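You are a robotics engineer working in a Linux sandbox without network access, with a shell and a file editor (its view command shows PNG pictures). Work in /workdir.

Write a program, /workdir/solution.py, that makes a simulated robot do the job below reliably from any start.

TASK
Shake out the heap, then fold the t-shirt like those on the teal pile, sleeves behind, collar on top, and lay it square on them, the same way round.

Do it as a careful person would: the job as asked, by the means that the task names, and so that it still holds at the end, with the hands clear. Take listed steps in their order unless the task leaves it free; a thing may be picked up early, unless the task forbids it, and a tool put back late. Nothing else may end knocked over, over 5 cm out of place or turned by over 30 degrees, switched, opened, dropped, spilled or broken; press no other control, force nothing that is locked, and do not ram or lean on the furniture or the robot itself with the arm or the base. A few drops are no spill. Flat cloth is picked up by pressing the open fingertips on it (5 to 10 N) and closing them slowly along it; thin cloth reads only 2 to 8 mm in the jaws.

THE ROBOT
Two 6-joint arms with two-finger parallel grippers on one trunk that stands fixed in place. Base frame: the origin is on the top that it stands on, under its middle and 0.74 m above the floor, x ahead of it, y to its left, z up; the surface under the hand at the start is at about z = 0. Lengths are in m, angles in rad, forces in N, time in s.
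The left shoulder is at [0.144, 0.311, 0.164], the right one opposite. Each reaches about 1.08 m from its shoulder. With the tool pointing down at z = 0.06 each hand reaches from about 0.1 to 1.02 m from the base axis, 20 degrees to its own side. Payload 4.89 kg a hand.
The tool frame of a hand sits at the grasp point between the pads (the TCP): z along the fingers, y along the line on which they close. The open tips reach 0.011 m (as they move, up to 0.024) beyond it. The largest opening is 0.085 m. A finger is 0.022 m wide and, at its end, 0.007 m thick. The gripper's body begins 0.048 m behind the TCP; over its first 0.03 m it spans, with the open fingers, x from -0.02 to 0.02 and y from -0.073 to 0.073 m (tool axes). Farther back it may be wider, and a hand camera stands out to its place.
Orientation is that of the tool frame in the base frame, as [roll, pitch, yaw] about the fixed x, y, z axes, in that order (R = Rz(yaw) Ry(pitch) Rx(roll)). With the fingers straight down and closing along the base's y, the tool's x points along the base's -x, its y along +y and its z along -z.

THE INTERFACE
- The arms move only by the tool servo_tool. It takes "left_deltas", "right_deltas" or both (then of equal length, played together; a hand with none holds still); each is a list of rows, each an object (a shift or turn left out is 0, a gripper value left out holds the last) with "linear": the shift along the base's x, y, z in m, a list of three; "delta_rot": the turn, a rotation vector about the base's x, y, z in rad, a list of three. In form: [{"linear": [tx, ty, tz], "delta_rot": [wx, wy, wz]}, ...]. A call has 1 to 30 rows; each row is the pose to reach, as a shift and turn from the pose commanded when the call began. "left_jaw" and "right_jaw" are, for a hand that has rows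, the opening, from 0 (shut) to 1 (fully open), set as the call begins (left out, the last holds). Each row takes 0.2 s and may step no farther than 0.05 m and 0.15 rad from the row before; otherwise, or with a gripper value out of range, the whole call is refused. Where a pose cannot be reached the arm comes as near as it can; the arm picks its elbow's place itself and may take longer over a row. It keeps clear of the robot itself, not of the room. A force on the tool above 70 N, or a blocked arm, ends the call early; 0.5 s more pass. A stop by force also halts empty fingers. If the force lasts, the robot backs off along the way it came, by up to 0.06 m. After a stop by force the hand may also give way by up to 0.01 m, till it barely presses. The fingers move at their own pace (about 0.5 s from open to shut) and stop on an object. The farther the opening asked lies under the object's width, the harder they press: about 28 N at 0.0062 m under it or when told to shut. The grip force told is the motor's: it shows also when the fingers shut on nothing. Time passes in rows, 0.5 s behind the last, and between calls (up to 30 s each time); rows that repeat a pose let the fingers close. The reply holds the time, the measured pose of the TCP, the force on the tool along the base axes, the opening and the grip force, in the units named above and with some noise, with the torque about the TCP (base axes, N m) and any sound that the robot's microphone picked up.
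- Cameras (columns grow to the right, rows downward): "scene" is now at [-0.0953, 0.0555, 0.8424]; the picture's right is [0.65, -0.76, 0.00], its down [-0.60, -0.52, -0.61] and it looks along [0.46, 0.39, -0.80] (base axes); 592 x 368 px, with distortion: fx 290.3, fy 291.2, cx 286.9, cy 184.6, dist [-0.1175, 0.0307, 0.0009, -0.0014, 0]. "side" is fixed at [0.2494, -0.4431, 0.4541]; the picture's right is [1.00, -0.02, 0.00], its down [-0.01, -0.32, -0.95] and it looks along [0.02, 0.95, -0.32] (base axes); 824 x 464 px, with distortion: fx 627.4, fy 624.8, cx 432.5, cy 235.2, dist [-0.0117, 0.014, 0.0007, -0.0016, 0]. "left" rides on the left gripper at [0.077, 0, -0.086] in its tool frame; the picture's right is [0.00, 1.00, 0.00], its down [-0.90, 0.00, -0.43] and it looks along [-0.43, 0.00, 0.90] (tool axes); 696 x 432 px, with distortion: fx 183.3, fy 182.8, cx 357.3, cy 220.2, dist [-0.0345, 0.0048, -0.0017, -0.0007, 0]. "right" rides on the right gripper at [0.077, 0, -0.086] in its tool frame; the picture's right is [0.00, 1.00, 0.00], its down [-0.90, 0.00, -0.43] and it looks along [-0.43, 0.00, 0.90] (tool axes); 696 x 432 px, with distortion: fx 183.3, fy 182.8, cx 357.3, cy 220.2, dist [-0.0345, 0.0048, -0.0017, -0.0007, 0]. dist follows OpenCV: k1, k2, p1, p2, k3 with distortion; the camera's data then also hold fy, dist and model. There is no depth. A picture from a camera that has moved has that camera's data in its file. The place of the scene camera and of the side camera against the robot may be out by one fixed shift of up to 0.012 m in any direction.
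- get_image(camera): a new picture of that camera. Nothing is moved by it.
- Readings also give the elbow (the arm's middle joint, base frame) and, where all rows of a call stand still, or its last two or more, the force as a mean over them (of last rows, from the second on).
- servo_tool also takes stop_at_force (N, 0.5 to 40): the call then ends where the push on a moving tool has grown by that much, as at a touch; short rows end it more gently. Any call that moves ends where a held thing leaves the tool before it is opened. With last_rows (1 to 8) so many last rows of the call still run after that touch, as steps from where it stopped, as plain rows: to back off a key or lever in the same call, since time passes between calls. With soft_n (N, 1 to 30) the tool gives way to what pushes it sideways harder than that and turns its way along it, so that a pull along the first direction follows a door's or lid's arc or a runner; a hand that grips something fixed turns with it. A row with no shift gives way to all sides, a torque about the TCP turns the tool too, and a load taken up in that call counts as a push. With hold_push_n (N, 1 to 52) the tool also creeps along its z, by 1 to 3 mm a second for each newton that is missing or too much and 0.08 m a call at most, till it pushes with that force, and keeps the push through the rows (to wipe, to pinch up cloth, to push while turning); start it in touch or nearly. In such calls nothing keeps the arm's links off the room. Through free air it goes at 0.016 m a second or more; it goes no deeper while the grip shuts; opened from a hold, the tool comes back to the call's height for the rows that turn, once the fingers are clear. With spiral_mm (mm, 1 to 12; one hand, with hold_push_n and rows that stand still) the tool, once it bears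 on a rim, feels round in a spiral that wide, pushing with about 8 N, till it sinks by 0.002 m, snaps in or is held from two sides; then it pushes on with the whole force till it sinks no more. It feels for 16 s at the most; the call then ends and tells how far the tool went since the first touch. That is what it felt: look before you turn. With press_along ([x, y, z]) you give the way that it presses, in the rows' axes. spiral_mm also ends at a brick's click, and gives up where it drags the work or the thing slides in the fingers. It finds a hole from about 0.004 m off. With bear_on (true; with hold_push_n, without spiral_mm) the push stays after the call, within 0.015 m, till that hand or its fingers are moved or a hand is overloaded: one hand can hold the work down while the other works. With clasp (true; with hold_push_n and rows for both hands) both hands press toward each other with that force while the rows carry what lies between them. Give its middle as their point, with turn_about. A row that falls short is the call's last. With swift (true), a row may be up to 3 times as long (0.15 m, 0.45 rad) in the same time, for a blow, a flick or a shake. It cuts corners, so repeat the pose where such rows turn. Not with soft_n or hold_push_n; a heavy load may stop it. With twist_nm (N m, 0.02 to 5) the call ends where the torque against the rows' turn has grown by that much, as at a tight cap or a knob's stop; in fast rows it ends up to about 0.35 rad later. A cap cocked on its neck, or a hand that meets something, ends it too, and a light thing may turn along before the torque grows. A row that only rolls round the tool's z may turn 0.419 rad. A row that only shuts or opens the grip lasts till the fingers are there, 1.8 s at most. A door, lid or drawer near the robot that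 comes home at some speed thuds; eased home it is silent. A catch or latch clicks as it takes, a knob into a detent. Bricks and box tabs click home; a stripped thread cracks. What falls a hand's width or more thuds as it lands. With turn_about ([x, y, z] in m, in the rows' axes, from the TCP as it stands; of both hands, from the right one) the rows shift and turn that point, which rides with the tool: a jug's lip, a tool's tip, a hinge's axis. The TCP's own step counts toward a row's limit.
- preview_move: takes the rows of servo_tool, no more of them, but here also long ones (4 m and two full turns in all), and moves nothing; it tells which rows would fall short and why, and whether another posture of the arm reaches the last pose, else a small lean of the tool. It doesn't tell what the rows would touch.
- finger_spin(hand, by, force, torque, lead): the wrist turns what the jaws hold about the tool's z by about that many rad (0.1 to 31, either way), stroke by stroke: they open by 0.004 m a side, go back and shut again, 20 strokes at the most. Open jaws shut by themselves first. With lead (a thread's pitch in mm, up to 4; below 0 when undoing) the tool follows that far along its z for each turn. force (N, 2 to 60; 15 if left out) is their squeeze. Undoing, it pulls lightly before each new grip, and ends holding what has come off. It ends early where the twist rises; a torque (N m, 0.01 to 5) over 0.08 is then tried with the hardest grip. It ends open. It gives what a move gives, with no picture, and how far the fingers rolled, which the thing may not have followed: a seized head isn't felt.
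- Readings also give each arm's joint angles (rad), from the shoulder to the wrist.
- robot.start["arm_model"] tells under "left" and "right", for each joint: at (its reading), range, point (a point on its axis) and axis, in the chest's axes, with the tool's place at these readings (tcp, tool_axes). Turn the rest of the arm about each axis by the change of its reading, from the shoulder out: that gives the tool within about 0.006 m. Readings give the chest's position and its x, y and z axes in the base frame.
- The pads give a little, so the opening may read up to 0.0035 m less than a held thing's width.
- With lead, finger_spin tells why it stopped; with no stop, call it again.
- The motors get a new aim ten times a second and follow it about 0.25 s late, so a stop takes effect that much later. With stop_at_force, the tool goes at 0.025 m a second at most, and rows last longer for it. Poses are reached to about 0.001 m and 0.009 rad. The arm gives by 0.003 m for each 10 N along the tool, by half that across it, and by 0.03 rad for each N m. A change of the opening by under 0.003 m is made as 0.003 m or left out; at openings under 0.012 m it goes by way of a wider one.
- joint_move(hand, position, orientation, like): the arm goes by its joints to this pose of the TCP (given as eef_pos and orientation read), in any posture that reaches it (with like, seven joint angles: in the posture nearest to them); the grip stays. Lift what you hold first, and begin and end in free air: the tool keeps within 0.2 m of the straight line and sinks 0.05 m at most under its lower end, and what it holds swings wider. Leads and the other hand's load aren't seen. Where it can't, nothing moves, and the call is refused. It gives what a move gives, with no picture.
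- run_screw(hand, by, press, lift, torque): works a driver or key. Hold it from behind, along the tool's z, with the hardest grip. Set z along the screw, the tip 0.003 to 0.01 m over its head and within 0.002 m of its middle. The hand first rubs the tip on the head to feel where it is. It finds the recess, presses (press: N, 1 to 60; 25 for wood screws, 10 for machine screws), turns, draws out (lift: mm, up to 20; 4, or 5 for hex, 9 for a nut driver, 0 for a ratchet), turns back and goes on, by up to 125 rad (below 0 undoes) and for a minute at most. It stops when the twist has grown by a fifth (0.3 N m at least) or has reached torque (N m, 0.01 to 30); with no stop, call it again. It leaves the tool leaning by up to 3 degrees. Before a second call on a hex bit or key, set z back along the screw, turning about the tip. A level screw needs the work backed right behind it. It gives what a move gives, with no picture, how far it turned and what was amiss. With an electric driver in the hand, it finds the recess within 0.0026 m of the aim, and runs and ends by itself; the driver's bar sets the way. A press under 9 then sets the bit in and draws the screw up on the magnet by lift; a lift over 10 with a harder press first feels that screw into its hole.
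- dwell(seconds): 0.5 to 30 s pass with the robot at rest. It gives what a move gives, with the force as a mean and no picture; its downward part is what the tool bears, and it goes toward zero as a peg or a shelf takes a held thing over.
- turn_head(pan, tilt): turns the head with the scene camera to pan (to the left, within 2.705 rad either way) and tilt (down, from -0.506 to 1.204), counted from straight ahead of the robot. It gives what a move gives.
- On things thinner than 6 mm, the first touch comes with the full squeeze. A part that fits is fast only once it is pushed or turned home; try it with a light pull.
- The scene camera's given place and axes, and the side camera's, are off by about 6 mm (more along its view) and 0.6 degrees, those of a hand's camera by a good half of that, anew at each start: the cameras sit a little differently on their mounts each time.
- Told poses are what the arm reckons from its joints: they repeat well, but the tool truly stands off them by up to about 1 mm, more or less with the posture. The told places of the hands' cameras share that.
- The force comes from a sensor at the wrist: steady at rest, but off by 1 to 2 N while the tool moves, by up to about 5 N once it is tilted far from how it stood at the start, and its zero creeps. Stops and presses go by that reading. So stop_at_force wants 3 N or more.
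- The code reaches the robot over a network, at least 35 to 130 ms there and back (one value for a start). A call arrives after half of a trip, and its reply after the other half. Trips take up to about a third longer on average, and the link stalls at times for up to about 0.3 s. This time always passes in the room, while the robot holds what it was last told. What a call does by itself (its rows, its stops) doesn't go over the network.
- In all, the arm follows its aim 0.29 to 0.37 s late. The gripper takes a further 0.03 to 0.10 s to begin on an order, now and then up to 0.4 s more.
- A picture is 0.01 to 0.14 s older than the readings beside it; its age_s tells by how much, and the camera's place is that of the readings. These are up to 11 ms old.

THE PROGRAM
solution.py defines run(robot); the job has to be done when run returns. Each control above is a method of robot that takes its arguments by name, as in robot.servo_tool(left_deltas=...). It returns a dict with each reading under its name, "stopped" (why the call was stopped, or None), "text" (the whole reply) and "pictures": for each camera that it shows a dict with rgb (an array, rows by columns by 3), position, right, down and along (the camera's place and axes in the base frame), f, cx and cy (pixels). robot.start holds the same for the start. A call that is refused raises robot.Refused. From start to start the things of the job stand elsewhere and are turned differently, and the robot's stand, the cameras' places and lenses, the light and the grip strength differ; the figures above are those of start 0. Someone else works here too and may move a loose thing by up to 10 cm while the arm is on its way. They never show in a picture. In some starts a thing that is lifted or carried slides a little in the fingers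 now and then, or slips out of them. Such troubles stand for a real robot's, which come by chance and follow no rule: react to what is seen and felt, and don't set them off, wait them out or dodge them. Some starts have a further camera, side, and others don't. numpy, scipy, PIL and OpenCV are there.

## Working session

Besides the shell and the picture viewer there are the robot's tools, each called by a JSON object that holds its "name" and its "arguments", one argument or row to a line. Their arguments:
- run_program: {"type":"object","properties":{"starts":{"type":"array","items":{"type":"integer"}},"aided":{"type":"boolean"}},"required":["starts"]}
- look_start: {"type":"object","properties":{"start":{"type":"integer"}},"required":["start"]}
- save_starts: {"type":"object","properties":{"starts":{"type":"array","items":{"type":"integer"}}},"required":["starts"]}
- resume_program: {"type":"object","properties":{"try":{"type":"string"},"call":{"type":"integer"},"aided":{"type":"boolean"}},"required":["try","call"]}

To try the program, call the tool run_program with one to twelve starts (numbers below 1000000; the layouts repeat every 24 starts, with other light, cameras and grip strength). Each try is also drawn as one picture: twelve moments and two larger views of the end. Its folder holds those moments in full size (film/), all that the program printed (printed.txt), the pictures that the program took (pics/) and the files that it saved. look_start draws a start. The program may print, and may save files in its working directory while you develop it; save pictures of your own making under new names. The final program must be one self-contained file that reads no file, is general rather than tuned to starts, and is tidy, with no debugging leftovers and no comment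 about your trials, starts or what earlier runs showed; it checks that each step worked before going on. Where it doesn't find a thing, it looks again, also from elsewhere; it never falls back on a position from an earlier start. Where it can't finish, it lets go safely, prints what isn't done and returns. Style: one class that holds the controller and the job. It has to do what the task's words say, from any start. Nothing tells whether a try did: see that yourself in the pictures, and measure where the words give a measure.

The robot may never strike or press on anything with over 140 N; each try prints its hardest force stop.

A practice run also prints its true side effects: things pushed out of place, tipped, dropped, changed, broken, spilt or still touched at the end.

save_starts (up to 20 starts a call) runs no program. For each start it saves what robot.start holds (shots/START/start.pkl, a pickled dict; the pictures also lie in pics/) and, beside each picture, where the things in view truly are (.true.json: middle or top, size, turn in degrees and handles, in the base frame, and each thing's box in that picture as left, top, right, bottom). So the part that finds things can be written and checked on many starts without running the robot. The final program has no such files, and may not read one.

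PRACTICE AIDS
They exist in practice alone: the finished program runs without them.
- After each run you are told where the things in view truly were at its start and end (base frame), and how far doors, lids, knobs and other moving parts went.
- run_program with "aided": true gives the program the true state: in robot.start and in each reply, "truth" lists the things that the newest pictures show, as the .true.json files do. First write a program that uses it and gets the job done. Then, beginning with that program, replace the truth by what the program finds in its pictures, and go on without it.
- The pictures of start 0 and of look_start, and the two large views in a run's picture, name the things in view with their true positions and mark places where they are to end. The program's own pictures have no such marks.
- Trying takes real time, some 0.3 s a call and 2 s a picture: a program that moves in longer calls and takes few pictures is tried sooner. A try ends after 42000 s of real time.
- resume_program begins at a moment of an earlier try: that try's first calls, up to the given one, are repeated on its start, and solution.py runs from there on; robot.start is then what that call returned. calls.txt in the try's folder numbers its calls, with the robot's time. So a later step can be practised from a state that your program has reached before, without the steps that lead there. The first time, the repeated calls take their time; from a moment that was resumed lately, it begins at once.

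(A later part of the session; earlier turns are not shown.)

```bash
cd /workdir; wc -l src/*.py; cat src/a_model.py src/c_move.py
```

```text
  167 src/a_model.py
  219 src/b_see.py
  138 src/c_move.py
  261 src/d_plan.py
  168 src/e_job.py
   49 src/z_dev.py
   10 src/zz_var.py
 1012 total
"""Shakes out a t-shirt, folds it like those on the pile and lays it square on them."""
import cv2
import numpy as np
from scipy import ndimage
from scipy.spatial.transform import Rotation

HANDS = ("left", "right")
OTHER = {"left": "right", "right": "left"}
SIDE = {"left": 1.0, "right": -1.0}
SHOULDER = np.array([0.06, 0.42, 0.164])    # where the left arm's first two axes meet
TIP = 0.024                                 # from the TCP to the shut fingertips
CELL = 0.002                                # grid of the plan views
LENGTH, WIDTH, SPAN = 0.44, 0.315, 0.52     # the shirt lying flat
CUFF_SPAN = 0.464                           # between two pinches on its cuffs
INSET = 0.017                               # from both edges of a corner to its pinch
FOOTINGS = (((0.06, 0.42), 0.075), ((0.06, -0.42), 0.075), ((0.0, 0.0), 0.06))  # the robot on the table
SIDE_SLACK = np.array([0.012, 0.008])       # cloth that the bend takes up at the sleeve and at the hem

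# Ways down for hanging cloth, as (distance before the end, height); the packet's in its own lengths.
LAY_BY_CUFFS = ((-0.34, 0.40), (-0.34, 0.29), (-0.22, 0.17), (-0.11, 0.105), (0, 0.04))
LAY_BY_HEM = ((-0.47, 0.49), (-0.47, 0.43), (-0.33, 0.27), (-0.235, 0.185), (-0.14, 0.10), (-0.04, 0.03), (0, 0.014))
LAY_PACKET = ((-1.0, 1.15), (-1.0, 0.88), (-0.72, 0.68), (-0.42, 0.44), (-0.17, 0.2), (0, 0))

# Lean at the pinch and at the end, and the costs of closing along the fold, aslant and square to it.
GRIPS = {"hem": (0.4, 0.8, (0, 0, 0)), "plain": (0, 0, (0.5, 0, 0)), "sleeve": (0.3, 0.8, None),
         "side": (0.3, 0.8, (0, 0.3, 9)), "collar": (0.5, 1.0, (0, 0, 0)), "packet": (0.2, 0, (0, 0, 0))}


class ShirtFolder:
    """A hand's pose is [x, y, z, yaw, lean_x, lean_y]: the place of its fingertips, its turn
    about the vertical, and the direction and angle in which the wrist leans over."""

    def __init__(self, robot):
        self.robot = robot
        self.state = robot.start
        self.table = None
        self.pile = None

    # ---------------------------------------------------------------- geometry

    @staticmethod
    def unit(angle):
        return np.stack([np.cos(angle), np.sin(angle)], -1)

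    @staticmethod
    def angle(vector):
        return np.arctan2(vector[..., 1], vector[..., 0])

    @staticmethod
    def wrap(angle):
        return (angle + np.pi) % (2 * np.pi) - np.pi

    def axes(self, heading):
        """Rows: the direction of a heading and the direction to its left."""
        return np.stack([self.unit(heading), self.unit(heading + np.pi / 2)], -2)

    @staticmethod
    def to_segment(points, a, b):
        a, d = np.asarray(a, float), np.subtract(b, a)
        t = np.clip(((points - a) * d).sum(-1) / (d * d).sum(-1), 0, 1)
        return np.linalg.norm(points - a - t[..., None] * d, axis=-1)

    def to_box(self, points, box):
        """Distance in plan from a box (centre, heading, size); negative inside."""
        d = np.abs((points[..., :2] - box["centre"]) @ self.axes(box["heading"]).T) - box["size"] / 2
        return np.linalg.norm(np.maximum(d, 0), axis=-1) + np.minimum(d.max(-1), 0)

    # ---------------------------------------------------------------- model of the robot

    @staticmethod
    def frame(poses):
        """TCP and tool axes (as columns) of poses."""
        flat = poses.reshape(-1, 6)
        c, s, o = np.cos(flat[:, 3]), np.sin(flat[:, 3]), np.zeros(len(flat))
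        upright = np.stack([-c, -s, o, -s, c, o, o, o, o - 1], -1).reshape(-1, 3, 3)
        lean = Rotation.from_rotvec(np.stack([-flat[:, 5], flat[:, 4], o], -1)).as_matrix()
        rot = (lean @ upright).reshape(poses.shape[:-1] + (3, 3))
        return poses[..., :3] - TIP * rot[..., 2], rot

    def pose(self, hand):
        rot = Rotation.from_euler("xyz", self.state[hand + "_orientation"]).as_matrix()
        up = -rot[:, 2]
        lean = up[:2] / np.sinc(np.arccos(min(up[2], 1.0)) / np.pi)
        upright = Rotation.from_rotvec([lean[1], -lean[0], 0]).as_matrix() @ rot
        joints = self.state[hand + "_joint angles"]
        near = SIDE[hand] * (joints[-1] - joints[0])
        yaw = near + self.wrap(self.angle(-upright[:2, 0]) - near)
        return np.r_[self.state[hand + "_eef_pos"] + TIP * rot[:, 2], yaw, lean]

    RADII = np.array([0.062] * 2 + [0.05] * 4 + [0.062] * 3 + [0.042] * 4 + [0.045] * 8
                     + [0.032, 0.032, 0.028, 0.028, 0.025, 0.02, 0.02])

    def arm(self, hand, poses):
        """Joint angles, the wrist's distance from the base axis, and spheres that fill the arm:
        0-1 shoulder, 2-5 upper arm, 6-8 elbow, 9-12 forearm, 13-16 wrist, 17-27 hand."""
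        mirror = np.array([1, SIDE[hand], 1])
        tcp, rot = self.frame(poses)
        tcp, x, y, z = tcp * mirror, rot[..., 0] * mirror, rot[..., 1] * mirror * SIDE[hand], rot[..., 2] * mirror
        wrist = tcp - 0.242 * z
        radius = np.linalg.norm((wrist - SHOULDER)[..., :2], axis=-1)
        azimuth = self.angle(wrist - SHOULDER) + np.arcsin(np.minimum(0.134 / radius, 1))
        u = np.stack([np.cos(azimuth), np.sin(azimuth), 0 * azimuth], -1)
        v = np.stack([-u[..., 1], u[..., 0], u[..., 2]], -1)
        a = np.cross(z, v)
        a /= np.maximum(np.linalg.norm(a, axis=-1, keepdims=True), 1e-6)
        joint = wrist - 0.1 * a
        out, rise = ((joint - SHOULDER) * u).sum(-1), joint[..., 2] - SHOULDER[2]
        stretch = np.hypot(out, rise)
        q3 = np.arccos(np.clip((stretch ** 2 - 0.425 ** 2 - 0.392 ** 2) / (2 * 0.425 * 0.392), -1, 1))
        q2 = np.arctan2(out, rise) - np.arctan2(0.392 * np.sin(q3), 0.425 + 0.392 * np.cos(q3))
        q5 = np.arccos(np.clip((z * v).sum(-1), -1, 1))
        near = SIDE[hand] * poses[..., 3] - azimuth
        q6 = near + self.wrap(np.arctan2(-(a * y).sum(-1), -(a * x).sum(-1)) - near)
        upper = 0.425 * (np.sin(q2)[..., None] * u + np.cos(q2)[..., None] * [0, 0, 1])
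        elbow, knuckle = SHOULDER + upper, joint + 0.134 * v
        spheres = [SHOULDER - k * v for k in (0.08, 0.145)]
        spheres += [SHOULDER + k * upper - 0.138 * v for k in (0.2, 0.4, 0.6, 0.8)]
        spheres += [elbow - k * v for k in (0.145, 0.08, 0.02)]
        spheres += [elbow + k * (knuckle - elbow) - 0.007 * v for k in (0.2, 0.4, 0.6, 0.8)]
        spheres += [knuckle - k * v for k in (-0.01, 0.06)] + [joint + k * a for k in (-0.015, 0.045)]
        spheres += [tcp - k * z for k in (0.255, 0.2, 0.15, 0.105)]
        spheres += [tcp - 0.07 * z + k * y for k in (-0.035, 0.035)]
        spheres += [tcp - 0.097 * z + 0.078 * x + k * y for k in (-0.012, 0.012)] + [tcp - 0.1 * z - 0.05 * x]
        spheres += [tcp - 0.025 * z + k * y for k in (-0.04, 0.04)]
        joints = {"q1": -azimuth, "q2": q2, "q3": q3, "q5": q5, "q6": q6, "radius": radius, "stretch": stretch}
        return joints, np.stack(spheres, -2) * mirror

    def gap(self, first, a, second, b):
        """Least gap between the spheres a of one set and the spheres b of another."""
        p, q = first[..., a, :], second[..., b, :]
        square = (p * p).sum(-1)[..., :, None] + (q * q).sum(-1)[..., None, :] - 2 * p @ np.swapaxes(q, -1, -2)
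        return (np.sqrt(np.maximum(square, 0)) - self.RADII[a, None] - self.RADII[b]).min((-1, -2))

    def slack(self, hand, poses):
        """How far poses keep from the arm's limits, the robot's body and the room; and the spheres."""
        q, s = self.arm(hand, poses)
        r, part = self.RADII, np.s_
        base = np.array([[0.06, 0.42 * SIDE[hand], 0], [0.06, 0.42 * SIDE[hand], 0.17]])
        limits = [0.2 * (2.9 - abs(q["q1"])), 0.2 * (q["q2"] + 1.55), 0.2 * (2.76 - q["q3"]),
                  0.1 * (1.3 - abs(q["q5"] - np.pi / 2)), 0.2 * (3.0 - abs(q["q6"])),
                  q["radius"] - 0.16, 0.812 - q["stretch"],
                  (self.to_segment(s[..., 13:, :], *base) - r[13:]).min(-1) - 0.105,
                  self.gap(s, part[17:], s, part[:2]) - 0.025, self.gap(s, part[17:], s, part[2:6]) - 0.07,
                  self.gap(s, part[13:17], s, part[:6]) - 0.034,
                  (self.to_segment(s, [0.008, 0, 0], [-0.17, 0, 0.83]) - r).min(-1) - 0.035,
                  (self.to_segment(s[..., 13:, :], [-0.03, 0, 0.06], [0.03, 0, 0.06]) - r[13:]).min(-1) - 0.045,
                  (s[..., 9:26, 2] - r[9:26]).min(-1) + 0.003]
        if self.table:
            for normal, offset, wall in self.table:
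                beyond = s[..., :2] @ normal + r - offset
                room = -0.015 - beyond if wall else np.maximum(0.18 - beyond, s[..., 2] - r - 0.33)
                limits.append(room[..., 6:].min(-1))
        if self.pile:
            over = s[..., 13:26, 2] - self.pile["top"]
            beside = np.maximum(self.to_box(s[..., 13:26, :], self.pile), 0)
            limits.append((np.hypot(beside, np.maximum(over, 0)) - r[13:26]).min(-1) - 0.005)
        return np.min(limits, 0), s

    def apart(self, first, second):
        """The same for the two arms against each other."""
        return np.minimum(self.gap(first, np.s_[:26], second, np.s_[:26]) - 0.03,
                          self.gap(first, np.s_[17:], second, np.s_[17:]) - 0.015)

    @staticmethod
    def strain(slack):
        """Cost of a slack: small in the last 2.5 cm, steep beyond the limit."""
        return 0.5 * np.clip(1 - slack / 0.025, 0, 1) ** 2 + np.where(slack < 0, 3 - 400 * slack, 0)

    # ---------------------------------------------------------------- moving

    def call(self, name, **arguments):
        reply = getattr(self.robot, name)(**arguments)
        if "left_eef_pos" in reply:
            self.state = reply
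        return reply

    def play(self, paths, jaws=None, step=0.045, turn=0.125, **options):
        """Moves the hands through their waypoints together and checks that they arrived."""
        paths = {hand: np.vstack([self.pose(hand), path]) for hand, path in paths.items()}
        moves = np.diff(list(paths.values()), axis=1)
        counts = np.maximum(np.linalg.norm(moves[..., :3], axis=-1) / step, np.linalg.norm(moves[..., 3:], axis=-1) / turn)
        counts = np.maximum(np.ceil(counts.max(0)), 1).astype(int)
        rows = {hand: np.vstack([np.linspace(a, b, n + 1)[1:] for a, b, n in zip(path, path[1:], counts)])
                for hand, path in paths.items()}
        for part in np.array_split(np.arange(counts.sum()), -(-counts.sum() // 30)):
            arguments = {hand + "_jaw": jaw for hand, jaw in (jaws or {}).items()}
            for hand in rows:
                (tcp, rot), (tcps, rots) = self.frame(self.pose(hand)), self.frame(rows[hand][part])
                turns = Rotation.from_matrix(rots @ rot.T).as_rotvec()
                arguments[hand + "_deltas"] = [{"linear": shift.tolist(), "delta_rot": w.tolist()}
                                               for shift, w in zip(tcps - tcp, turns)]
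            stopped = self.call("servo_tool", **arguments, **options)["stopped"]
            if stopped:
                raise RuntimeError("a move was stopped: " + stopped)
            for hand in rows:
                error = self.pose(hand) - rows[hand][part[-1]]
                if np.linalg.norm(error[:3]) > 0.015 or np.linalg.norm(error[3:]) > 0.1:
                    raise RuntimeError(f"the {hand} hand fell short of its goal")

    @staticmethod
    def duration(a, b):
        return np.maximum(np.linalg.norm((b - a)[..., :3], axis=-1) / 0.45, np.linalg.norm((b - a)[..., 3:], axis=-1) / 1.5)

    def travel(self, goals, jaws=None):
        """Takes the empty hands to their goals, by a way round if the straight one is not clear."""
        random = np.random.default_rng(0)
        ways, spheres, costs = {}, {}, {}
        for hand in HANDS:
            start = self.pose(hand)
            goal = goals.get(hand, start)
            vias = np.linspace(start, goal, 4) + np.zeros((90, 1, 1))
            noise = random.normal(size=(90, 1, 6)) + 0.4 * random.normal(size=(90, 2, 6))
            vias[1:, 1:3] += (noise * np.linspace(0.2, 1.3, 90)[:, None, None] * [0.1, 0.15, 0.1, 0.2, 0.2, 0.2])[1:]
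            vias[1:, 1:3, 2] = np.maximum(vias[1:, 1:3, 2], 0.12)
            way = np.concatenate([np.linspace(vias[:, k], vias[:, k + 1], 5, axis=1)[:, 1:] for k in range(3)], 1)
            slack, spheres[hand] = self.slack(hand, way)
            ways[hand] = way
            costs[hand] = self.strain(slack[:, :-1] + 0.005).sum(1) + self.duration(vias[:, :-1], vias[:, 1:]).sum(1)
        left, right = (np.r_[0, np.argsort(costs[hand])[:24]] for hand in HANDS)
        between = self.apart(spheres["left"][left, None, :-1], spheres["right"][None, right, :-1])
        total = costs["left"][left, None] + costs["right"][right] + self.strain(between + 0.005).sum(-1)
        total[0, 0] -= 1
        i, j = np.unravel_index(total.argmin(), total.shape)
        corners = np.s_[-1:] if i == j == 0 else np.s_[3::4]
        self.play({"left": ways["left"][left[i], corners], "right": ways["right"][right[j], corners]},
                  jaws, step=0.09, turn=0.28, swift=True)

    def ring(self, radii, count):
        """The origin and points on circles round it."""
        return np.vstack([[0, 0]] + [r * self.unit(np.arange(count) * 2 * np.pi / count) for r in radii])

    def lens(self, hand):
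        """A hand's camera in the axes of its tool."""
        picture, start = self.robot.start["pictures"][hand], self.robot.start
        rot = Rotation.from_euler("xyz", start[hand + "_orientation"]).as_matrix()
        axes = {key: np.asarray(picture[key]) @ rot for key in ("right", "down", "along")}
        return dict(picture, position=(np.asarray(picture["position"]) - start[hand + "_eef_pos"]) @ rot, **axes)

    def look(self, centre, points, height, central=0.3):
        """Brings a hand camera over a place, with the points in plain sight; gives the hand."""
        points = np.c_[points, np.zeros(len(points))]
        best = (np.inf, None, None)
        for hand in HANDS:
            lens, other = self.lens(hand), OTHER[hand]
            views = np.array([[*(centre + shift), z, yaw, *lean] for shift in self.ring((0.06, 0.13), 6)
                              for z in (height, height + 0.08) for yaw in np.arange(-4, 4.1, 0.5)
                              for lean in self.ring((0.35,), 6)])
            eyes = views[:, :3].copy()
            rots = self.frame(views)[1]
            views[:, :3] += rots @ ([0, 0, TIP] - lens["position"])
            slack, spheres = self.slack(hand, views)
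            inside = self.project(lens, (points - self.frame(views)[0][:, None]) @ rots)[2]
            cost = (self.strain(slack) + 30 * (~inside).mean(1) + 0.25 * self.duration(self.pose(hand), views)
                    + central * (((eyes[:, :2] - centre) / 0.06) ** 2).sum(1) + 3 * (eyes[:, 2] - height))
            keep = np.argsort(cost)[:700]
            cost[keep] += 30 * self.hidden(eyes[keep], points, *self.screens(hand, views[keep], True)).mean(1)
            keep = keep[np.argsort(cost[keep])[:15]]
            now = self.pose(other)
            rests = np.array([now] + [[x, SIDE[other] * y, z, yaw, 0, 0] for x in (0.05, 0.2, 0.35, 0.5)
                                      for y in (0.0, 0.2, 0.35, 0.5, 0.65, 0.8) for z in (0.17, 0.4)
                                      for yaw in (now[3], np.clip(now[3], -1.5, 1.5))])
            rest_slack, rest_spheres = self.slack(other, rests)
            screens, radii = self.screens(other, rests, False)
            total = (cost[keep, None] + self.strain(rest_slack) + 0.25 * self.duration(now, rests)
                     + self.strain(self.apart(spheres[keep, None], rest_spheres[None]) - 0.02)
                     + 30 * self.hidden(eyes[keep, None], points, screens[None], radii).mean(-1))
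            i, j = np.unravel_index(total.argmin(), total.shape)
            if total[i, j] < best[0]:
                best = (total[i, j], hand, {hand: views[keep[i]], other: rests[j]})
        self.travel(best[2], {best[1]: 1.0})
        return best[1]

    def holding(self, hand):
        return self.state[hand + "_grip_width"] > 0.001

    def pinch(self, poses, inward):
        """Presses the open fingertips on the cloth and shuts them by steps; a miss is tried farther in."""
        poses = {hand: pose.copy() for hand, pose in poses.items()}
        self.travel({hand: pose + [0, 0, 0.11, 0, 0, 0] for hand, pose in poses.items()}, dict.fromkeys(poses, 0.7))
        for _ in range(3):
            self.play({hand: [pose + [0, 0, 0.03, 0, 0, 0], pose] for hand, pose in poses.items()})
            for jaw in (0.5, 0.33, 0.17):
                self.call("servo_tool", hold_push_n=7.0, press_along=[0, 0, -1],
                          **{hand + "_deltas": [{}] for hand in poses}, **{hand + "_jaw": jaw for hand in poses})
            self.shut(poses)
            poses = {hand: pose + np.r_[0.006 * inward[hand], 0, 0, 0, 0]
                     for hand, pose in poses.items() if not self.holding(hand)}
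            if not poses:
                return
            self.play({hand: [pose + [0, 0, 0.04, 0, 0, 0]] * 3 for hand, pose in poses.items()}, dict.fromkeys(poses, 0.7))
        raise RuntimeError("the fingers did not catch the cloth")

    def shut(self, hands):
        rows = [{"linear": [0, 0, -0.0002 * k]} for k in (1, 2, 3)]
        self.call("servo_tool", **{hand + "_deltas": rows for hand in hands}, **{hand + "_jaw": 0.0 for hand in hands})

    def carry(self, paths, first, last, **options):
        """Plays a stretch of the paths with cloth in the hands."""
        self.play({hand: path[first:last] for hand, path in paths.items()}, **options)
        if not all(self.holding(hand) for hand in paths):
            raise RuntimeError("the cloth slipped out of the fingers")

    def release(self, paths, jaw=0.35):
        """Opens the fingers and leaves by the last two waypoints."""
        self.play({hand: path[[-3, -3, -3, -2, -1]] for hand, path in paths.items()}, dict.fromkeys(paths, jaw), step=0.035)
```

```bash
cd /workdir; cat src/d_plan.py src/e_job.py
```

```text
    # ---------------------------------------------------------------- planning two-handed strokes

    def stroke(self, hand, tips, grips, turn=0.0, flip=0.0, normal=0.0, slide=0.04):
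        """The ways in which a hand can pinch at the first of the tips and let go at the last.

        A grip is (outward heading, lean there, roll, lean at the end, cost); the fingers close square
        to its heading. Where the cloth is turned over about a line with the given normal, flip runs
        from 0 to 1, and the hand spins and leans so that the pinched corner turns over with it."""
        turn, flip = (np.broadcast_to(x, len(tips))[:, None] for x in (turn, flip))
        ways, costs, acrosses = [], [], []
        for outward, first, roll, last, cost in grips:
            slant = self.wrap(outward - normal)
            mirrored = outward + flip[-1, 0] * (np.pi - 2 * slant)
            lean = ((1 - flip) * (first * self.unit(outward + turn[:, 0]) + roll * self.unit(outward + np.pi / 2 + turn[:, 0]))
                    + flip * last * self.unit(mirrored + turn[:, 0]))
            way = np.hstack([tips, outward + turn - 2 * slant * flip, lean])
            way[:, :2] -= 0.01 * flip * np.sin(slant) * self.unit(normal + np.pi / 2 + turn[:, 0])
            away = self.unit(mirrored + turn[-1, 0])
            way = np.vstack([way, way[-1] + np.r_[slide * away, 0.012, 0, 0, 0], way[-1] + np.r_[slide * away, 0.11, 0, 0, 0]])
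            azimuth = self.angle(tips[0, :2] - SHOULDER[:2] * [1, SIDE[hand]]) + 0.3 * SIDE[hand]
            for spin in np.pi * np.arange(-4, 5):
                if abs(way[[0, -1], 3] + spin - azimuth).max() < 3.5:
                    ways.append(way + [0, 0, 0, spin, 0, 0])
                    costs.append(cost + 0.03 * abs(way[0, 3] + spin - azimuth))
                    acrosses.append(self.axes(outward))
        ways, acrosses = np.array(ways), np.array(acrosses)
        leans = self.ring((0.2, 0.42, 0.68, 0.95), 8)
        poses = np.repeat(ways[:, :, None], len(leans), 2)
        poses[..., 4:] += leans
        at_pinch = np.array([(tilt, roll) for tilt in np.linspace(-0.625, 0.625, 11) for roll in (-0.2, 0, 0.2)])
        poses[:, 0, :, 4:] = at_pinch @ acrosses
        poses[:, 0, :, 2] += 0.011 * abs(at_pinch[:, 0]) + 0.03 * abs(at_pinch[:, 1])
        offsets = poses[..., 4:] - ways[:, :, None, 4:]
        firm = np.r_[2.0, [0.3] * (len(tips) - 2), 2.5, 0.3, 0.1]
        slack, spheres = self.slack(hand, poses)
        cost = self.strain(slack) + firm[:, None] * (offsets ** 2).sum(-1)
        cost[:, 0] += np.array(costs)[:, None] + 6 * (offsets[:, 0] @ acrosses[:, 1, :, None])[..., 0] ** 2
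        return {"poses": poses, "spheres": spheres, "offsets": offsets, "cost": cost}

    @staticmethod
    def cheapest(stroke, cost):
        """The cheapest smooth run of leans for each way of a stroke: its costs and its choices."""
        offsets = stroke["offsets"]
        total, trail = cost[:, 0], []
        for i in range(1, cost.shape[1]):
            change = ((offsets[:, i, :, None] - offsets[:, i - 1, None]) ** 2).sum(-1)
            options = total[:, None] + (10 if i == cost.shape[1] - 2 else 1.5) * change
            trail.append(options.argmin(-1))
            total = options.min(-1) + cost[:, i]
        chosen = [total.argmin(-1)]
        for back in reversed(trail):
            chosen.append(back[np.arange(len(back)), chosen[-1]])
        return total.min(-1), np.array(chosen[::-1]).T

    def solve(self, strokes):
        """The best pair of paths for the strokes of both hands, and its cost."""
        def pick(hand, key, way, chosen):
            return strokes[hand][key][way, np.arange(chosen.shape[1]), chosen[way]]

        alone = {hand: self.cheapest(stroke, stroke["cost"]) for hand, stroke in strokes.items()}
        least = sum(totals.min() for totals, _ in alone.values())
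        best = (np.inf, None)
        for rank in (0, 1):
            for hand in HANDS:
                other, (totals, chosen) = OTHER[hand], alone[hand]
                way = np.argsort(totals)[min(rank, len(totals) - 1)]
                clash = self.strain(self.apart(strokes[other]["spheres"], pick(hand, "spheres", way, chosen)[:, None]))
                answers, answer = self.cheapest(strokes[other], strokes[other]["cost"] + clash)
                if totals[way] + answers.min() < best[0]:
                    best = (totals[way] + answers.min(), {hand: pick(hand, "poses", way, chosen),
                                                          other: pick(other, "poses", answers.argmin(), answer)})
                if best[0] < least + 0.7 or least > 40:
                    return best
        return best

    def either_way(self, points, plan):
        """The better plan of the two ways in which the hands can share two points."""
        line = (points[0] - points[1]) / np.linalg.norm(points[0] - points[1])
        shares = [share for share, sign in (((0, 1), 1), ((1, 0), -1)) if sign * line[1] > -0.55]
        return min((plan(dict(zip(HANDS, share))) for share in shares), key=lambda found: found[0])

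    def corner_grips(self, normal, sideways, kind):
        """Grips on a corner between the edges with these two outward headings."""
        slant = self.wrap(sideways - normal)
        first, last, costs = GRIPS[kind]
        roll = 0.2 * np.sign(slant) * (kind == "packet")
        return [(normal + k * slant / 2, first, roll * (1 - k), last, costs[k]) for k in range(3) if costs[k] < 9]

    def route(self, points, body, lift, end, heading, half, lay):
        """Lifts two points toward the body of the cloth, carries them and lays them at an end.

        Gives for each point its tips and its side of the heading, and the turn, and the cost
        of the hanging cloth coming near the robot."""
        line = points[0] - points[1]
        side = np.sign(line @ self.unit(heading[0] + np.pi / 2))
        turn = self.wrap(heading[1] - self.angle(side * line) + np.pi / 2)
        up = np.array([[*(points.mean(0) + s * body), z, 0, np.linalg.norm(line) / 2] for s, z in lift])
        down = np.array([[*(end + s * self.unit(heading[1])), z, turn, half] for s, z in lay])
        count = int(np.ceil(np.linalg.norm((down[0] - up[-1]) / [0.14, 0.14, 0.14, 0.5, 0.1])))
        way = np.vstack([up, np.linspace(up[-1], down[0], max(count, 2) + 1)[1:-1], down])
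        across = way[:, 4:] * self.unit(self.angle(line) + way[:, 3])
        tips = [np.c_[way[:, :2] + sign * across, way[:, 2]] for sign in (1, -1)]
        curtain = way[None, :, :2] + np.linspace(-1.2, 1.2, 7)[:, None, None] * across
        near = np.min([np.linalg.norm(curtain - at, axis=-1) - r for at, r in FOOTINGS], (0, 1))
        return tips, way[:, 3], 20 * np.maximum(0.03 - near, 0).sum()

    def plan_cuffs(self, cuffs, end, heading, side):
        """Takes the cuffs, spreads them and lays the shirt with its hem trailing; side is the left hand's."""
        points = np.array([point for point, _ in cuffs])

        def plan(share):
            line = points[share["left"]] - points[share["right"]]
            tips, turn, cost = self.route(points, np.zeros(2), [(0, 0.008), (0, 0.15), (0, 0.3)], end,
                                          (self.angle(side * line) - np.pi / 2, heading), CUFF_SPAN / 2, LAY_BY_CUFFS)
            found = self.solve({hand: self.stroke(hand, tips[k], [(cuffs[k][1] + a, 0, 0, 0, 0.2 * abs(a)) for a in (-0.8, 0, 0.8, 1.57)],
                                                  turn, slide=0.0) for hand, k in share.items()})
            return found[0] + cost + 0.5 * turn[-1] ** 2, found[1]
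        return self.either_way(points, plan)

    def plan_hem(self, points, body, place, flip):
        """Takes the hem's corners and lays the shirt out at a place (middle, heading of its hem)."""
        centre, heading = place
        normal = self.angle(-body)

        def plan(share):
            tips, turn, cost = self.route(points, body, [(0, 0.008), (0.05, 0.16), (0.11, 0.33), (0.15, 0.49)],
                                          centre + 0.2 * self.unit(heading), (normal + np.pi * flip, heading),
                                          np.linalg.norm(points[0] - points[1]) / 2, LAY_BY_HEM)
            progress = flip * np.r_[0, 0.2, 0.35, np.full(len(turn) - 3 - len(LAY_BY_HEM), 0.5), np.linspace(0.5, 1, len(LAY_BY_HEM))]
            found = self.solve({hand: self.stroke(hand, tips[k], self.corner_grips(
                normal, self.angle(points[k] - points[1 - k]), "hem" if flip else "plain"), turn, progress, normal)
                for hand, k in share.items()})
            return found[0] + cost + 0.5 * turn[-1] ** 2, found[1]
        return self.either_way(points, plan)

    def plan_fold(self, points, targets, normal, grips, heights):
        """Carries two points over in arcs to their targets."""
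        sweep = np.linspace(0, np.pi, 7)
        progress = (1 - np.cos(sweep)) / 2

        def plan(share):
            strokes = {}
            for hand, k in share.items():
                rise = 0.38 * np.linalg.norm(targets[k] - points[k]) * np.sin(sweep) + 0.008 + (heights[k] - 0.008) * sweep / np.pi
                tips = np.c_[points[k] + progress[:, None] * (targets[k] - points[k]), rise]
                strokes[hand] = self.stroke(hand, tips, grips[k], 0.0, sweep / np.pi, normal)
            return self.solve(strokes)
        return self.either_way(points, plan)

    def plan_side(self, sleeve, corner, middle, heading, sign):
        """Folds a side and its sleeve over the back, along a line that leaves the pile's width."""
        normal = heading + sign * np.pi / 2
        points, out = np.array([sleeve, corner]), self.unit(normal)
        beyond = (points - middle) @ out - (self.pile["size"][1] / 2 - 0.002)
        targets = points - (2 * beyond - SIDE_SLACK)[:, None] * out
        first, last, _ = GRIPS["sleeve"]
        grips = [[(normal + a, first, 0, last, 0.6 * abs(a)) for a in (-0.7, 0, 0.7)], self.corner_grips(normal, heading, "side")]
        return self.plan_fold(points, targets, normal, grips, (0.025, 0.02))

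    def plan_halve(self, points, targets, heading):
        """Folds the collar end of the strip over onto its hem."""
        grips = [self.corner_grips(heading + np.pi, self.angle(points[k] - points[1 - k]), "collar") for k in (0, 1)]
        return self.plan_fold(points, targets, heading + np.pi, grips, (0.03, 0.03))

    def plan_stack(self, points, heading, end, length):
        """Takes the packet by its collar end, hangs it over the pile and lays it down there."""
        top = self.pile["top"]
        lift = [(0, 0.012), (0.25 * length, 0.5 * length), (0.7 * length, 0.9 * length), (0.9 * length, length + top + 0.05)]
        lay = [(s * length, top + 0.025 + z * length) for s, z in LAY_PACKET]

        def plan(share):
            tips, turn, cost = self.route(points, -self.unit(heading), lift, end, (heading, self.pile["heading"]),
                                          np.linalg.norm(points[0] - points[1]) / 2, lay)
            found = self.solve({hand: self.stroke(hand, tips[k], self.corner_grips(
                heading, self.angle(points[k] - points[1 - k]), "packet"), turn, slide=0.015) for hand, k in share.items()})
            return found[0] + cost + 0.2 * turn[-1] ** 2, found[1]
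        return self.either_way(points, plan)

    # ---------------------------------------------------------------- choosing places on the table

    def crowding(self, points, margin):
        """How far points (..., n, 2) are from having a free margin of table round them."""
        free = np.min([np.linalg.norm(points - at, axis=-1) - r for at, r in FOOTINGS]
                      + [self.to_box(points, self.pile), self.on_table(points)], 0)
        return np.maximum(margin - free, 0)

    def awkward(self, pairs):
        """A rough cost for the two hands to be at pairs of points (..., n, 2, 2)."""
        reach = np.linalg.norm(pairs[..., None, :] - SHOULDER[:2] * [[1, 1], [1, -1]], axis=-1)
        cost = (np.maximum(0.33 - reach, 0) / 0.1) ** 2 + (np.maximum(reach - 0.8, 0) / 0.12) ** 2
        line = pairs[..., 0, :] - pairs[..., 1, :]
        slant = line[..., 1] / np.linalg.norm(line, axis=-1)
        straight = cost[..., 0, 0] + cost[..., 1, 1] + 6 * np.maximum(-slant, 0)
        return np.minimum(straight, cost[..., 0, 1] + cost[..., 1, 0] + 6 * np.maximum(slant, 0)).sum(-1)

    def best_place(self, rough, exact, count):
        """The best of all places (x, y, heading): sifted by a rough cost, decided by the exact one."""
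        places = np.stack(np.meshgrid(np.arange(0.1, 0.8, 0.02), np.arange(-0.7, 0.7, 0.02),
                                      np.arange(-np.pi, np.pi, np.pi / 24)), -1).reshape(-1, 3)
        places = places[self.crowding(places[:, :2], 0.1) == 0]
        costs = np.concatenate([rough(part[:, None, :2], part[:, 2]) for part in np.array_split(places, 20)])
        found = []
        for _ in range(count):
            k = costs.argmin()
            found.append((costs[k] + exact(places[k, :2], places[k, 2]), len(found), places[k].copy()))
            offset = np.c_[places[:, :2] - places[k, :2], 0.2 * self.wrap(places[:, 2] - places[k, 2])]
            costs[np.linalg.norm(offset, axis=1) < 0.055] = np.inf
        cost, _, place = min(found)
        self.costs = sorted(found)
        return place[:2], place[2]

    def folding_place(self):
        """Where to lay the shirt out so that it lies clear and every fold is within reach."""
        both = np.array([[1, 1], [1, -1]])
        body = np.vstack([np.array([s, w]) * both for s, w in ((0.22, 0.16), (0.22, 0.05), (0.1, 0.16), (-0.16, 0.16), (-0.22, 0.06))])
        sleeves = np.vstack([np.array([s, w]) * both for s, w in ((-0.11, 0.26), (-0.04, 0.22))])
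        hem, cuff, shoulder, collar = (np.array(point) * both for point in ((0.2, 0.14), (-0.1, 0.23), (-0.18, 0.073), (0.19, 0.073)))
        pairs = np.array([hem, hem * [-1.4, 1], [cuff[0], hem[0]], [cuff[1], hem[1]], shoulder, collar])

        def rough(centres, headings):
            axes = self.axes(headings)
            return (300 * self.crowding(centres + body @ axes, 0.025).max(-1) + 100 * self.crowding(centres + sleeves @ axes, 0.02).max(-1)
                    + 0.5 * self.awkward(centres[:, None] + pairs @ axes[:, None]) + 0.7 * self.wrap(headings - self.pile["heading"]) ** 2)

        def exact(centre, heading):
            hems, cuffs, shoulders, collars = (centre + points @ self.axes(heading) for points in (hem, cuff, shoulder, collar))
            parts = [self.plan_hem(hems - 0.34 * self.unit(heading), self.unit(heading), (centre, heading), 1),
                     self.plan_side(cuffs[0], hems[0], centre, heading, 1), self.plan_side(cuffs[1], hems[1], centre, heading, -1),
                     self.plan_halve(shoulders, collars, heading),
                     self.plan_stack(collars, heading, self.pile["centre"] + 0.08 * self.unit(self.pile["heading"]), 0.19)]
            self.parts.append((centre, heading, [round(float(p[0]), 1) for p in parts]))
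            return sum(cost for cost, _ in parts)
        self.parts = []
        return self.best_place(rough, exact, 8)

    def spreading_place(self, cuffs, place):
        """Where to lay the shirt first, face up, so that its hem can be taken: plan and hem's middle."""
        both = np.array([[1, 1], [1, -1]])
        body = np.vstack([np.array([s, w]) * both for s, w in ((-0.17, 0.16), (-0.17, 0.05), (-0.03, 0.16))])
        top = np.vstack([np.array([s, w]) * both for s, w in ((0.14, 0.23), (0.14, 0.08), (0.06, 0.2))])
        hem = np.array([-0.14, 0.14]) * both
        pairs = np.array([hem, np.array([0.15, 0.23]) * both, np.array([-0.19, 0.23]) * both])
        side = np.sign(np.cos(place[1]))

        def rough(centres, headings):
            axes = self.axes(headings)
            return (300 * self.crowding(centres + body @ axes, 0.03).max(-1) + 40 * self.crowding(centres + top @ axes, 0.02).max(-1)
                    + 0.5 * self.awkward(centres[:, None] + pairs @ axes[:, None]) + 1.5 * self.wrap(headings - place[1]) ** 2
                    + 8 * ((centres[:, 0] - place[0]) ** 2).sum(-1))

        def plan(centre, heading):
            return self.plan_cuffs(cuffs, centre + 0.15 * self.unit(heading), heading, side)

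        def exact(centre, heading):
            parts = [plan(centre, heading), self.plan_hem(centre + hem @ self.axes(heading), self.unit(heading), place, 1)]
            self.parts.append((centre, heading, [round(float(p[0]), 1) for p in parts]))
            return sum(cost for cost, _ in parts)
        self.parts = []
        centre, heading = self.best_place(rough, exact, 6)
        return plan(centre, heading), (centre, heading)

    # ---------------------------------------------------------------- the job

    def survey(self):
        """Finds the table and the pile; gives the rough place of the heap."""
        self.travel({hand: np.array([0.42, 0.45 * SIDE[hand], 0.4, 0, 0, 0]) for hand in HANDS})
        pictures = []
        for pan in np.array([0.9, 0, -0.9]) * np.copysign(1, self.state["head pan, tilt"][0]):
            self.call("turn_head", pan=float(pan), tilt=1.1)
            pictures.append(self.picture("scene"))
        self.table = self.find_table(pictures)
        things = self.find_things(pictures + [self.picture(hand) for hand in HANDS])
        if len(things) < 2:
            raise RuntimeError("the heap and the pile were not both found")
        self.call("turn_head", pan=0.0, tilt=1.05)
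        self.find_pile(things[0])
        return things[1]

    def find_pile(self, centre):
        """Measures the pile from above; the first time also its height, from two pictures."""
        hand = self.look(centre, centre + self.ring((0.08, 0.15), 8), 0.36)
        picture = self.picture(hand)
        if self.pile:
            top = self.pile["top"]
        else:
            shifted = self.pose(hand) + np.c_[self.ring((0.08,), 8)[1:], np.zeros((8, 4))]
            slack, spheres = self.slack(hand, shifted)
            slack = np.minimum(slack, self.apart(spheres, self.arm(OTHER[hand], self.pose(OTHER[hand]))[1]))
            self.play({hand: [shifted[slack.argmax()]] * 2})
            top = self.height_of(picture, self.picture(hand), centre)
        pile = self.measure_pile(picture, centre, top)
        if not pile:
            raise RuntimeError("the pile could not be made out")
        self.pile = pile

    def see_shirt(self, centre, heading, size, height, z=0.004):
        """Looks down on the shirt, expected within a box of that size."""
        spots = np.array([(a, b) for a in np.linspace(-0.5, 0.5, 5) for b in np.linspace(-0.5, 0.5, 5) if abs(a * b) < 0.2])
        hand = self.look(centre, centre + spots * size @ self.axes(heading), height, 0.15)
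        shape = self.outline(self.picture(hand), centre, max(size) / 2 + 0.12, z)
        if not shape:
            raise RuntimeError("the shirt is not where it should be")
        return shape

    def corners(self, shape, heading):
        """The pinches for the two corners of the end that faces a heading, left one first."""
        for _ in range(2):
            points = np.array([self.outermost(shape, heading + sign * np.pi / 4) for sign in (1, -1)])
            heading = self.angle(points[0] - points[1]) - np.pi / 2
        return points, heading

    def take(self, plan, middle):
        """Pinches the cloth as a plan begins; gives the plan's paths."""
        cost, paths = plan
        if cost > 60:
            raise RuntimeError("the cloth lies out of the hands' reach")
        inward = {hand: (middle - path[0, :2]) / np.linalg.norm(middle - path[0, :2]) for hand, path in paths.items()}
        self.pinch({hand: path[0] for hand, path in paths.items()}, inward)
        return paths

    def shake_out(self, heap, place):
        """Takes the heap by its cuffs, shakes it open and lays it down; gives where."""
        shape = self.see_shirt(heap, 0.0, (0.32, 0.32), 0.42)
        plan, spread = self.spreading_place(self.find_cuffs(shape), place)
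        paths = self.take(plan, shape["points"].mean(0))
        hang = -2 - len(LAY_BY_CUFFS)
        self.carry(paths, 1, hang + 1)
        jerk = np.r_[0.04 * self.unit(spread[1]), -0.06, 0, 0, 0]
        self.play({hand: [path[hang] + k * jerk for k in (1, 1, 0, 0) * 3 + (0, 0)] for hand, path in paths.items()},
                  step=0.1, swift=True)
        self.carry(paths, hang + 1, -2)
        self.release(paths)
        return spread

    def lay_out(self, spread, place):
        """Takes the shirt by its hem and lays it flat on its front."""
        shape = self.see_shirt(*spread, (0.42, 0.48), 0.46)
        points, outward = self.corners(shape, spread[1] + np.pi)
        plan = self.plan_hem(points, -self.unit(outward), place, int(shape["print"] > 0.001))
        paths = self.take(plan, shape["points"].mean(0))
        hang = -2 - len(LAY_BY_HEM)
        self.carry(paths, 1, hang + 1)
        self.carry(paths, hang + 1, -2)
        self.release(paths)

    def centre_line(self, shape, heading):
        """The flat shirt's middle and heading, from its side edges and the points of its collar."""
        for _ in range(2):
            local = shape["points"] @ self.axes(heading).T
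            stations = np.percentile(local[:, 0], 99) - np.arange(0.05, 0.19, 0.02)
            edges = np.array([np.percentile(local[abs(local[:, 0] - s) < 0.005, 1], (0, 100)) for s in stations])
            lower = np.array([stations.mean(), np.median(edges.mean(1))]) @ self.axes(heading)
            heading += np.polyfit(stations, edges.mean(1), 1)[0]
        local = (shape["points"] - lower) @ self.axes(heading).T
        tips = [local[np.where(abs(local[:, 1] - sign * 0.05) < 0.04, 0.2 * sign * local[:, 1] - local[:, 0], -1).argmax()]
                for sign in (1, -1)]
        neck = lower + np.mean(tips, 0) @ self.axes(heading)
        length = local[:, 0].max() - np.mean(tips, 0)[0]
        heading = self.angle(lower - neck)
        return neck + length / 2 * self.unit(heading), heading, length, np.median(np.ptp(edges, axis=1))

    def fold_sides(self, place):
        """Folds both sides with their sleeves over the back; gives the strip's middle and heading."""
        shape = self.see_shirt(*place, (0.5, 0.56), 0.5)
        middle, heading, length, width = self.centre_line(shape, place[1])
        for sign in (1, -1):
            if sign < 0:
                shape = self.see_shirt(middle - 0.08 * self.unit(heading + np.pi / 2), heading, (0.48, 0.4), 0.46)
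            sleeve = self.outermost(shape, heading + sign * (np.pi / 2 + 0.25))
            corner = self.outermost(shape, heading + sign * np.pi / 4)
            paths = self.take(self.plan_side(sleeve, corner, middle, heading, sign), middle)
            self.carry(paths, 1, -2)
            self.release(paths)
        return middle, heading

    def fold_in_half(self, middle, heading):
        """Folds the collar end over onto the hem; gives the packet's middle and heading."""
        shape = self.see_shirt(middle, heading, (0.5, 0.26), 0.46, 0.008)
        strip = self.box_round(shape["points"], heading)
        heading = strip["heading"]
        shoulders = np.array([self.outermost(shape, heading + sign * 0.7 * np.pi) for sign in (1, -1)])
        hem = np.array([self.outermost(shape, heading + sign * np.pi / 4) for sign in (1, -1)])
        local = (shoulders - shoulders.mean(0)) @ self.axes(heading).T
        targets = hem.mean(0) - 0.007 * self.unit(heading) + local * [-1, 1] @ self.axes(heading)
        paths = self.take(self.plan_halve(shoulders, targets, heading), strip["centre"])
        self.carry(paths, 1, -2)
        self.release(paths)
        return targets.mean(0) - 0.075 * self.unit(heading), heading

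    def stack(self, middle, heading):
        """Lays the packet on the pile, collar over collar."""
        self.find_pile(self.pile["centre"])
        shape = self.see_shirt(middle, heading, (0.3, 0.26), 0.38, 0.012)
        packet = self.box_round(shape["points"], heading)
        heading = packet["heading"]
        local = (np.array([self.outermost(shape, heading + sign * 0.3 * np.pi, 0.02) for sign in (1, -1)])
                 - packet["centre"]) @ self.axes(heading).T
        local[:, 0] = local[:, 0].min()
        end = self.pile["centre"] + local.mean(0) @ self.axes(self.pile["heading"])
        plan = self.plan_stack(packet["centre"] + local @ self.axes(heading), heading, end, local[0, 0] + packet["size"][0] / 2)
        paths = self.take(plan, packet["centre"])
        hang = -2 - len(LAY_PACKET)
        self.carry(paths, 1, hang + 1)
        self.carry(paths, hang + 1, -2)
        self.release(paths, 0.5)

    def check(self):
        centre = self.pile["centre"]
        self.picture(self.look(centre, centre + self.ring((0.08, 0.16), 8), 0.36))

    def let_go(self):
        """Opens the hands and takes them up and away."""
        self.call("servo_tool", **{hand + "_deltas": [{}] * 3 for hand in HANDS}, **{hand + "_jaw": 0.6 for hand in HANDS})

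    def do_job(self):
        try:
            heap = self.survey()
            place = self.folding_place()
            self.lay_out(self.shake_out(heap, place), place)
            self.stack(*self.fold_in_half(*self.fold_sides(place)))
            self.check()
        except (RuntimeError, self.robot.Refused) as trouble:
            self.let_go()
            print("Not done:", trouble)


def run(robot):
    ShirtFolder(robot).do_job()
```

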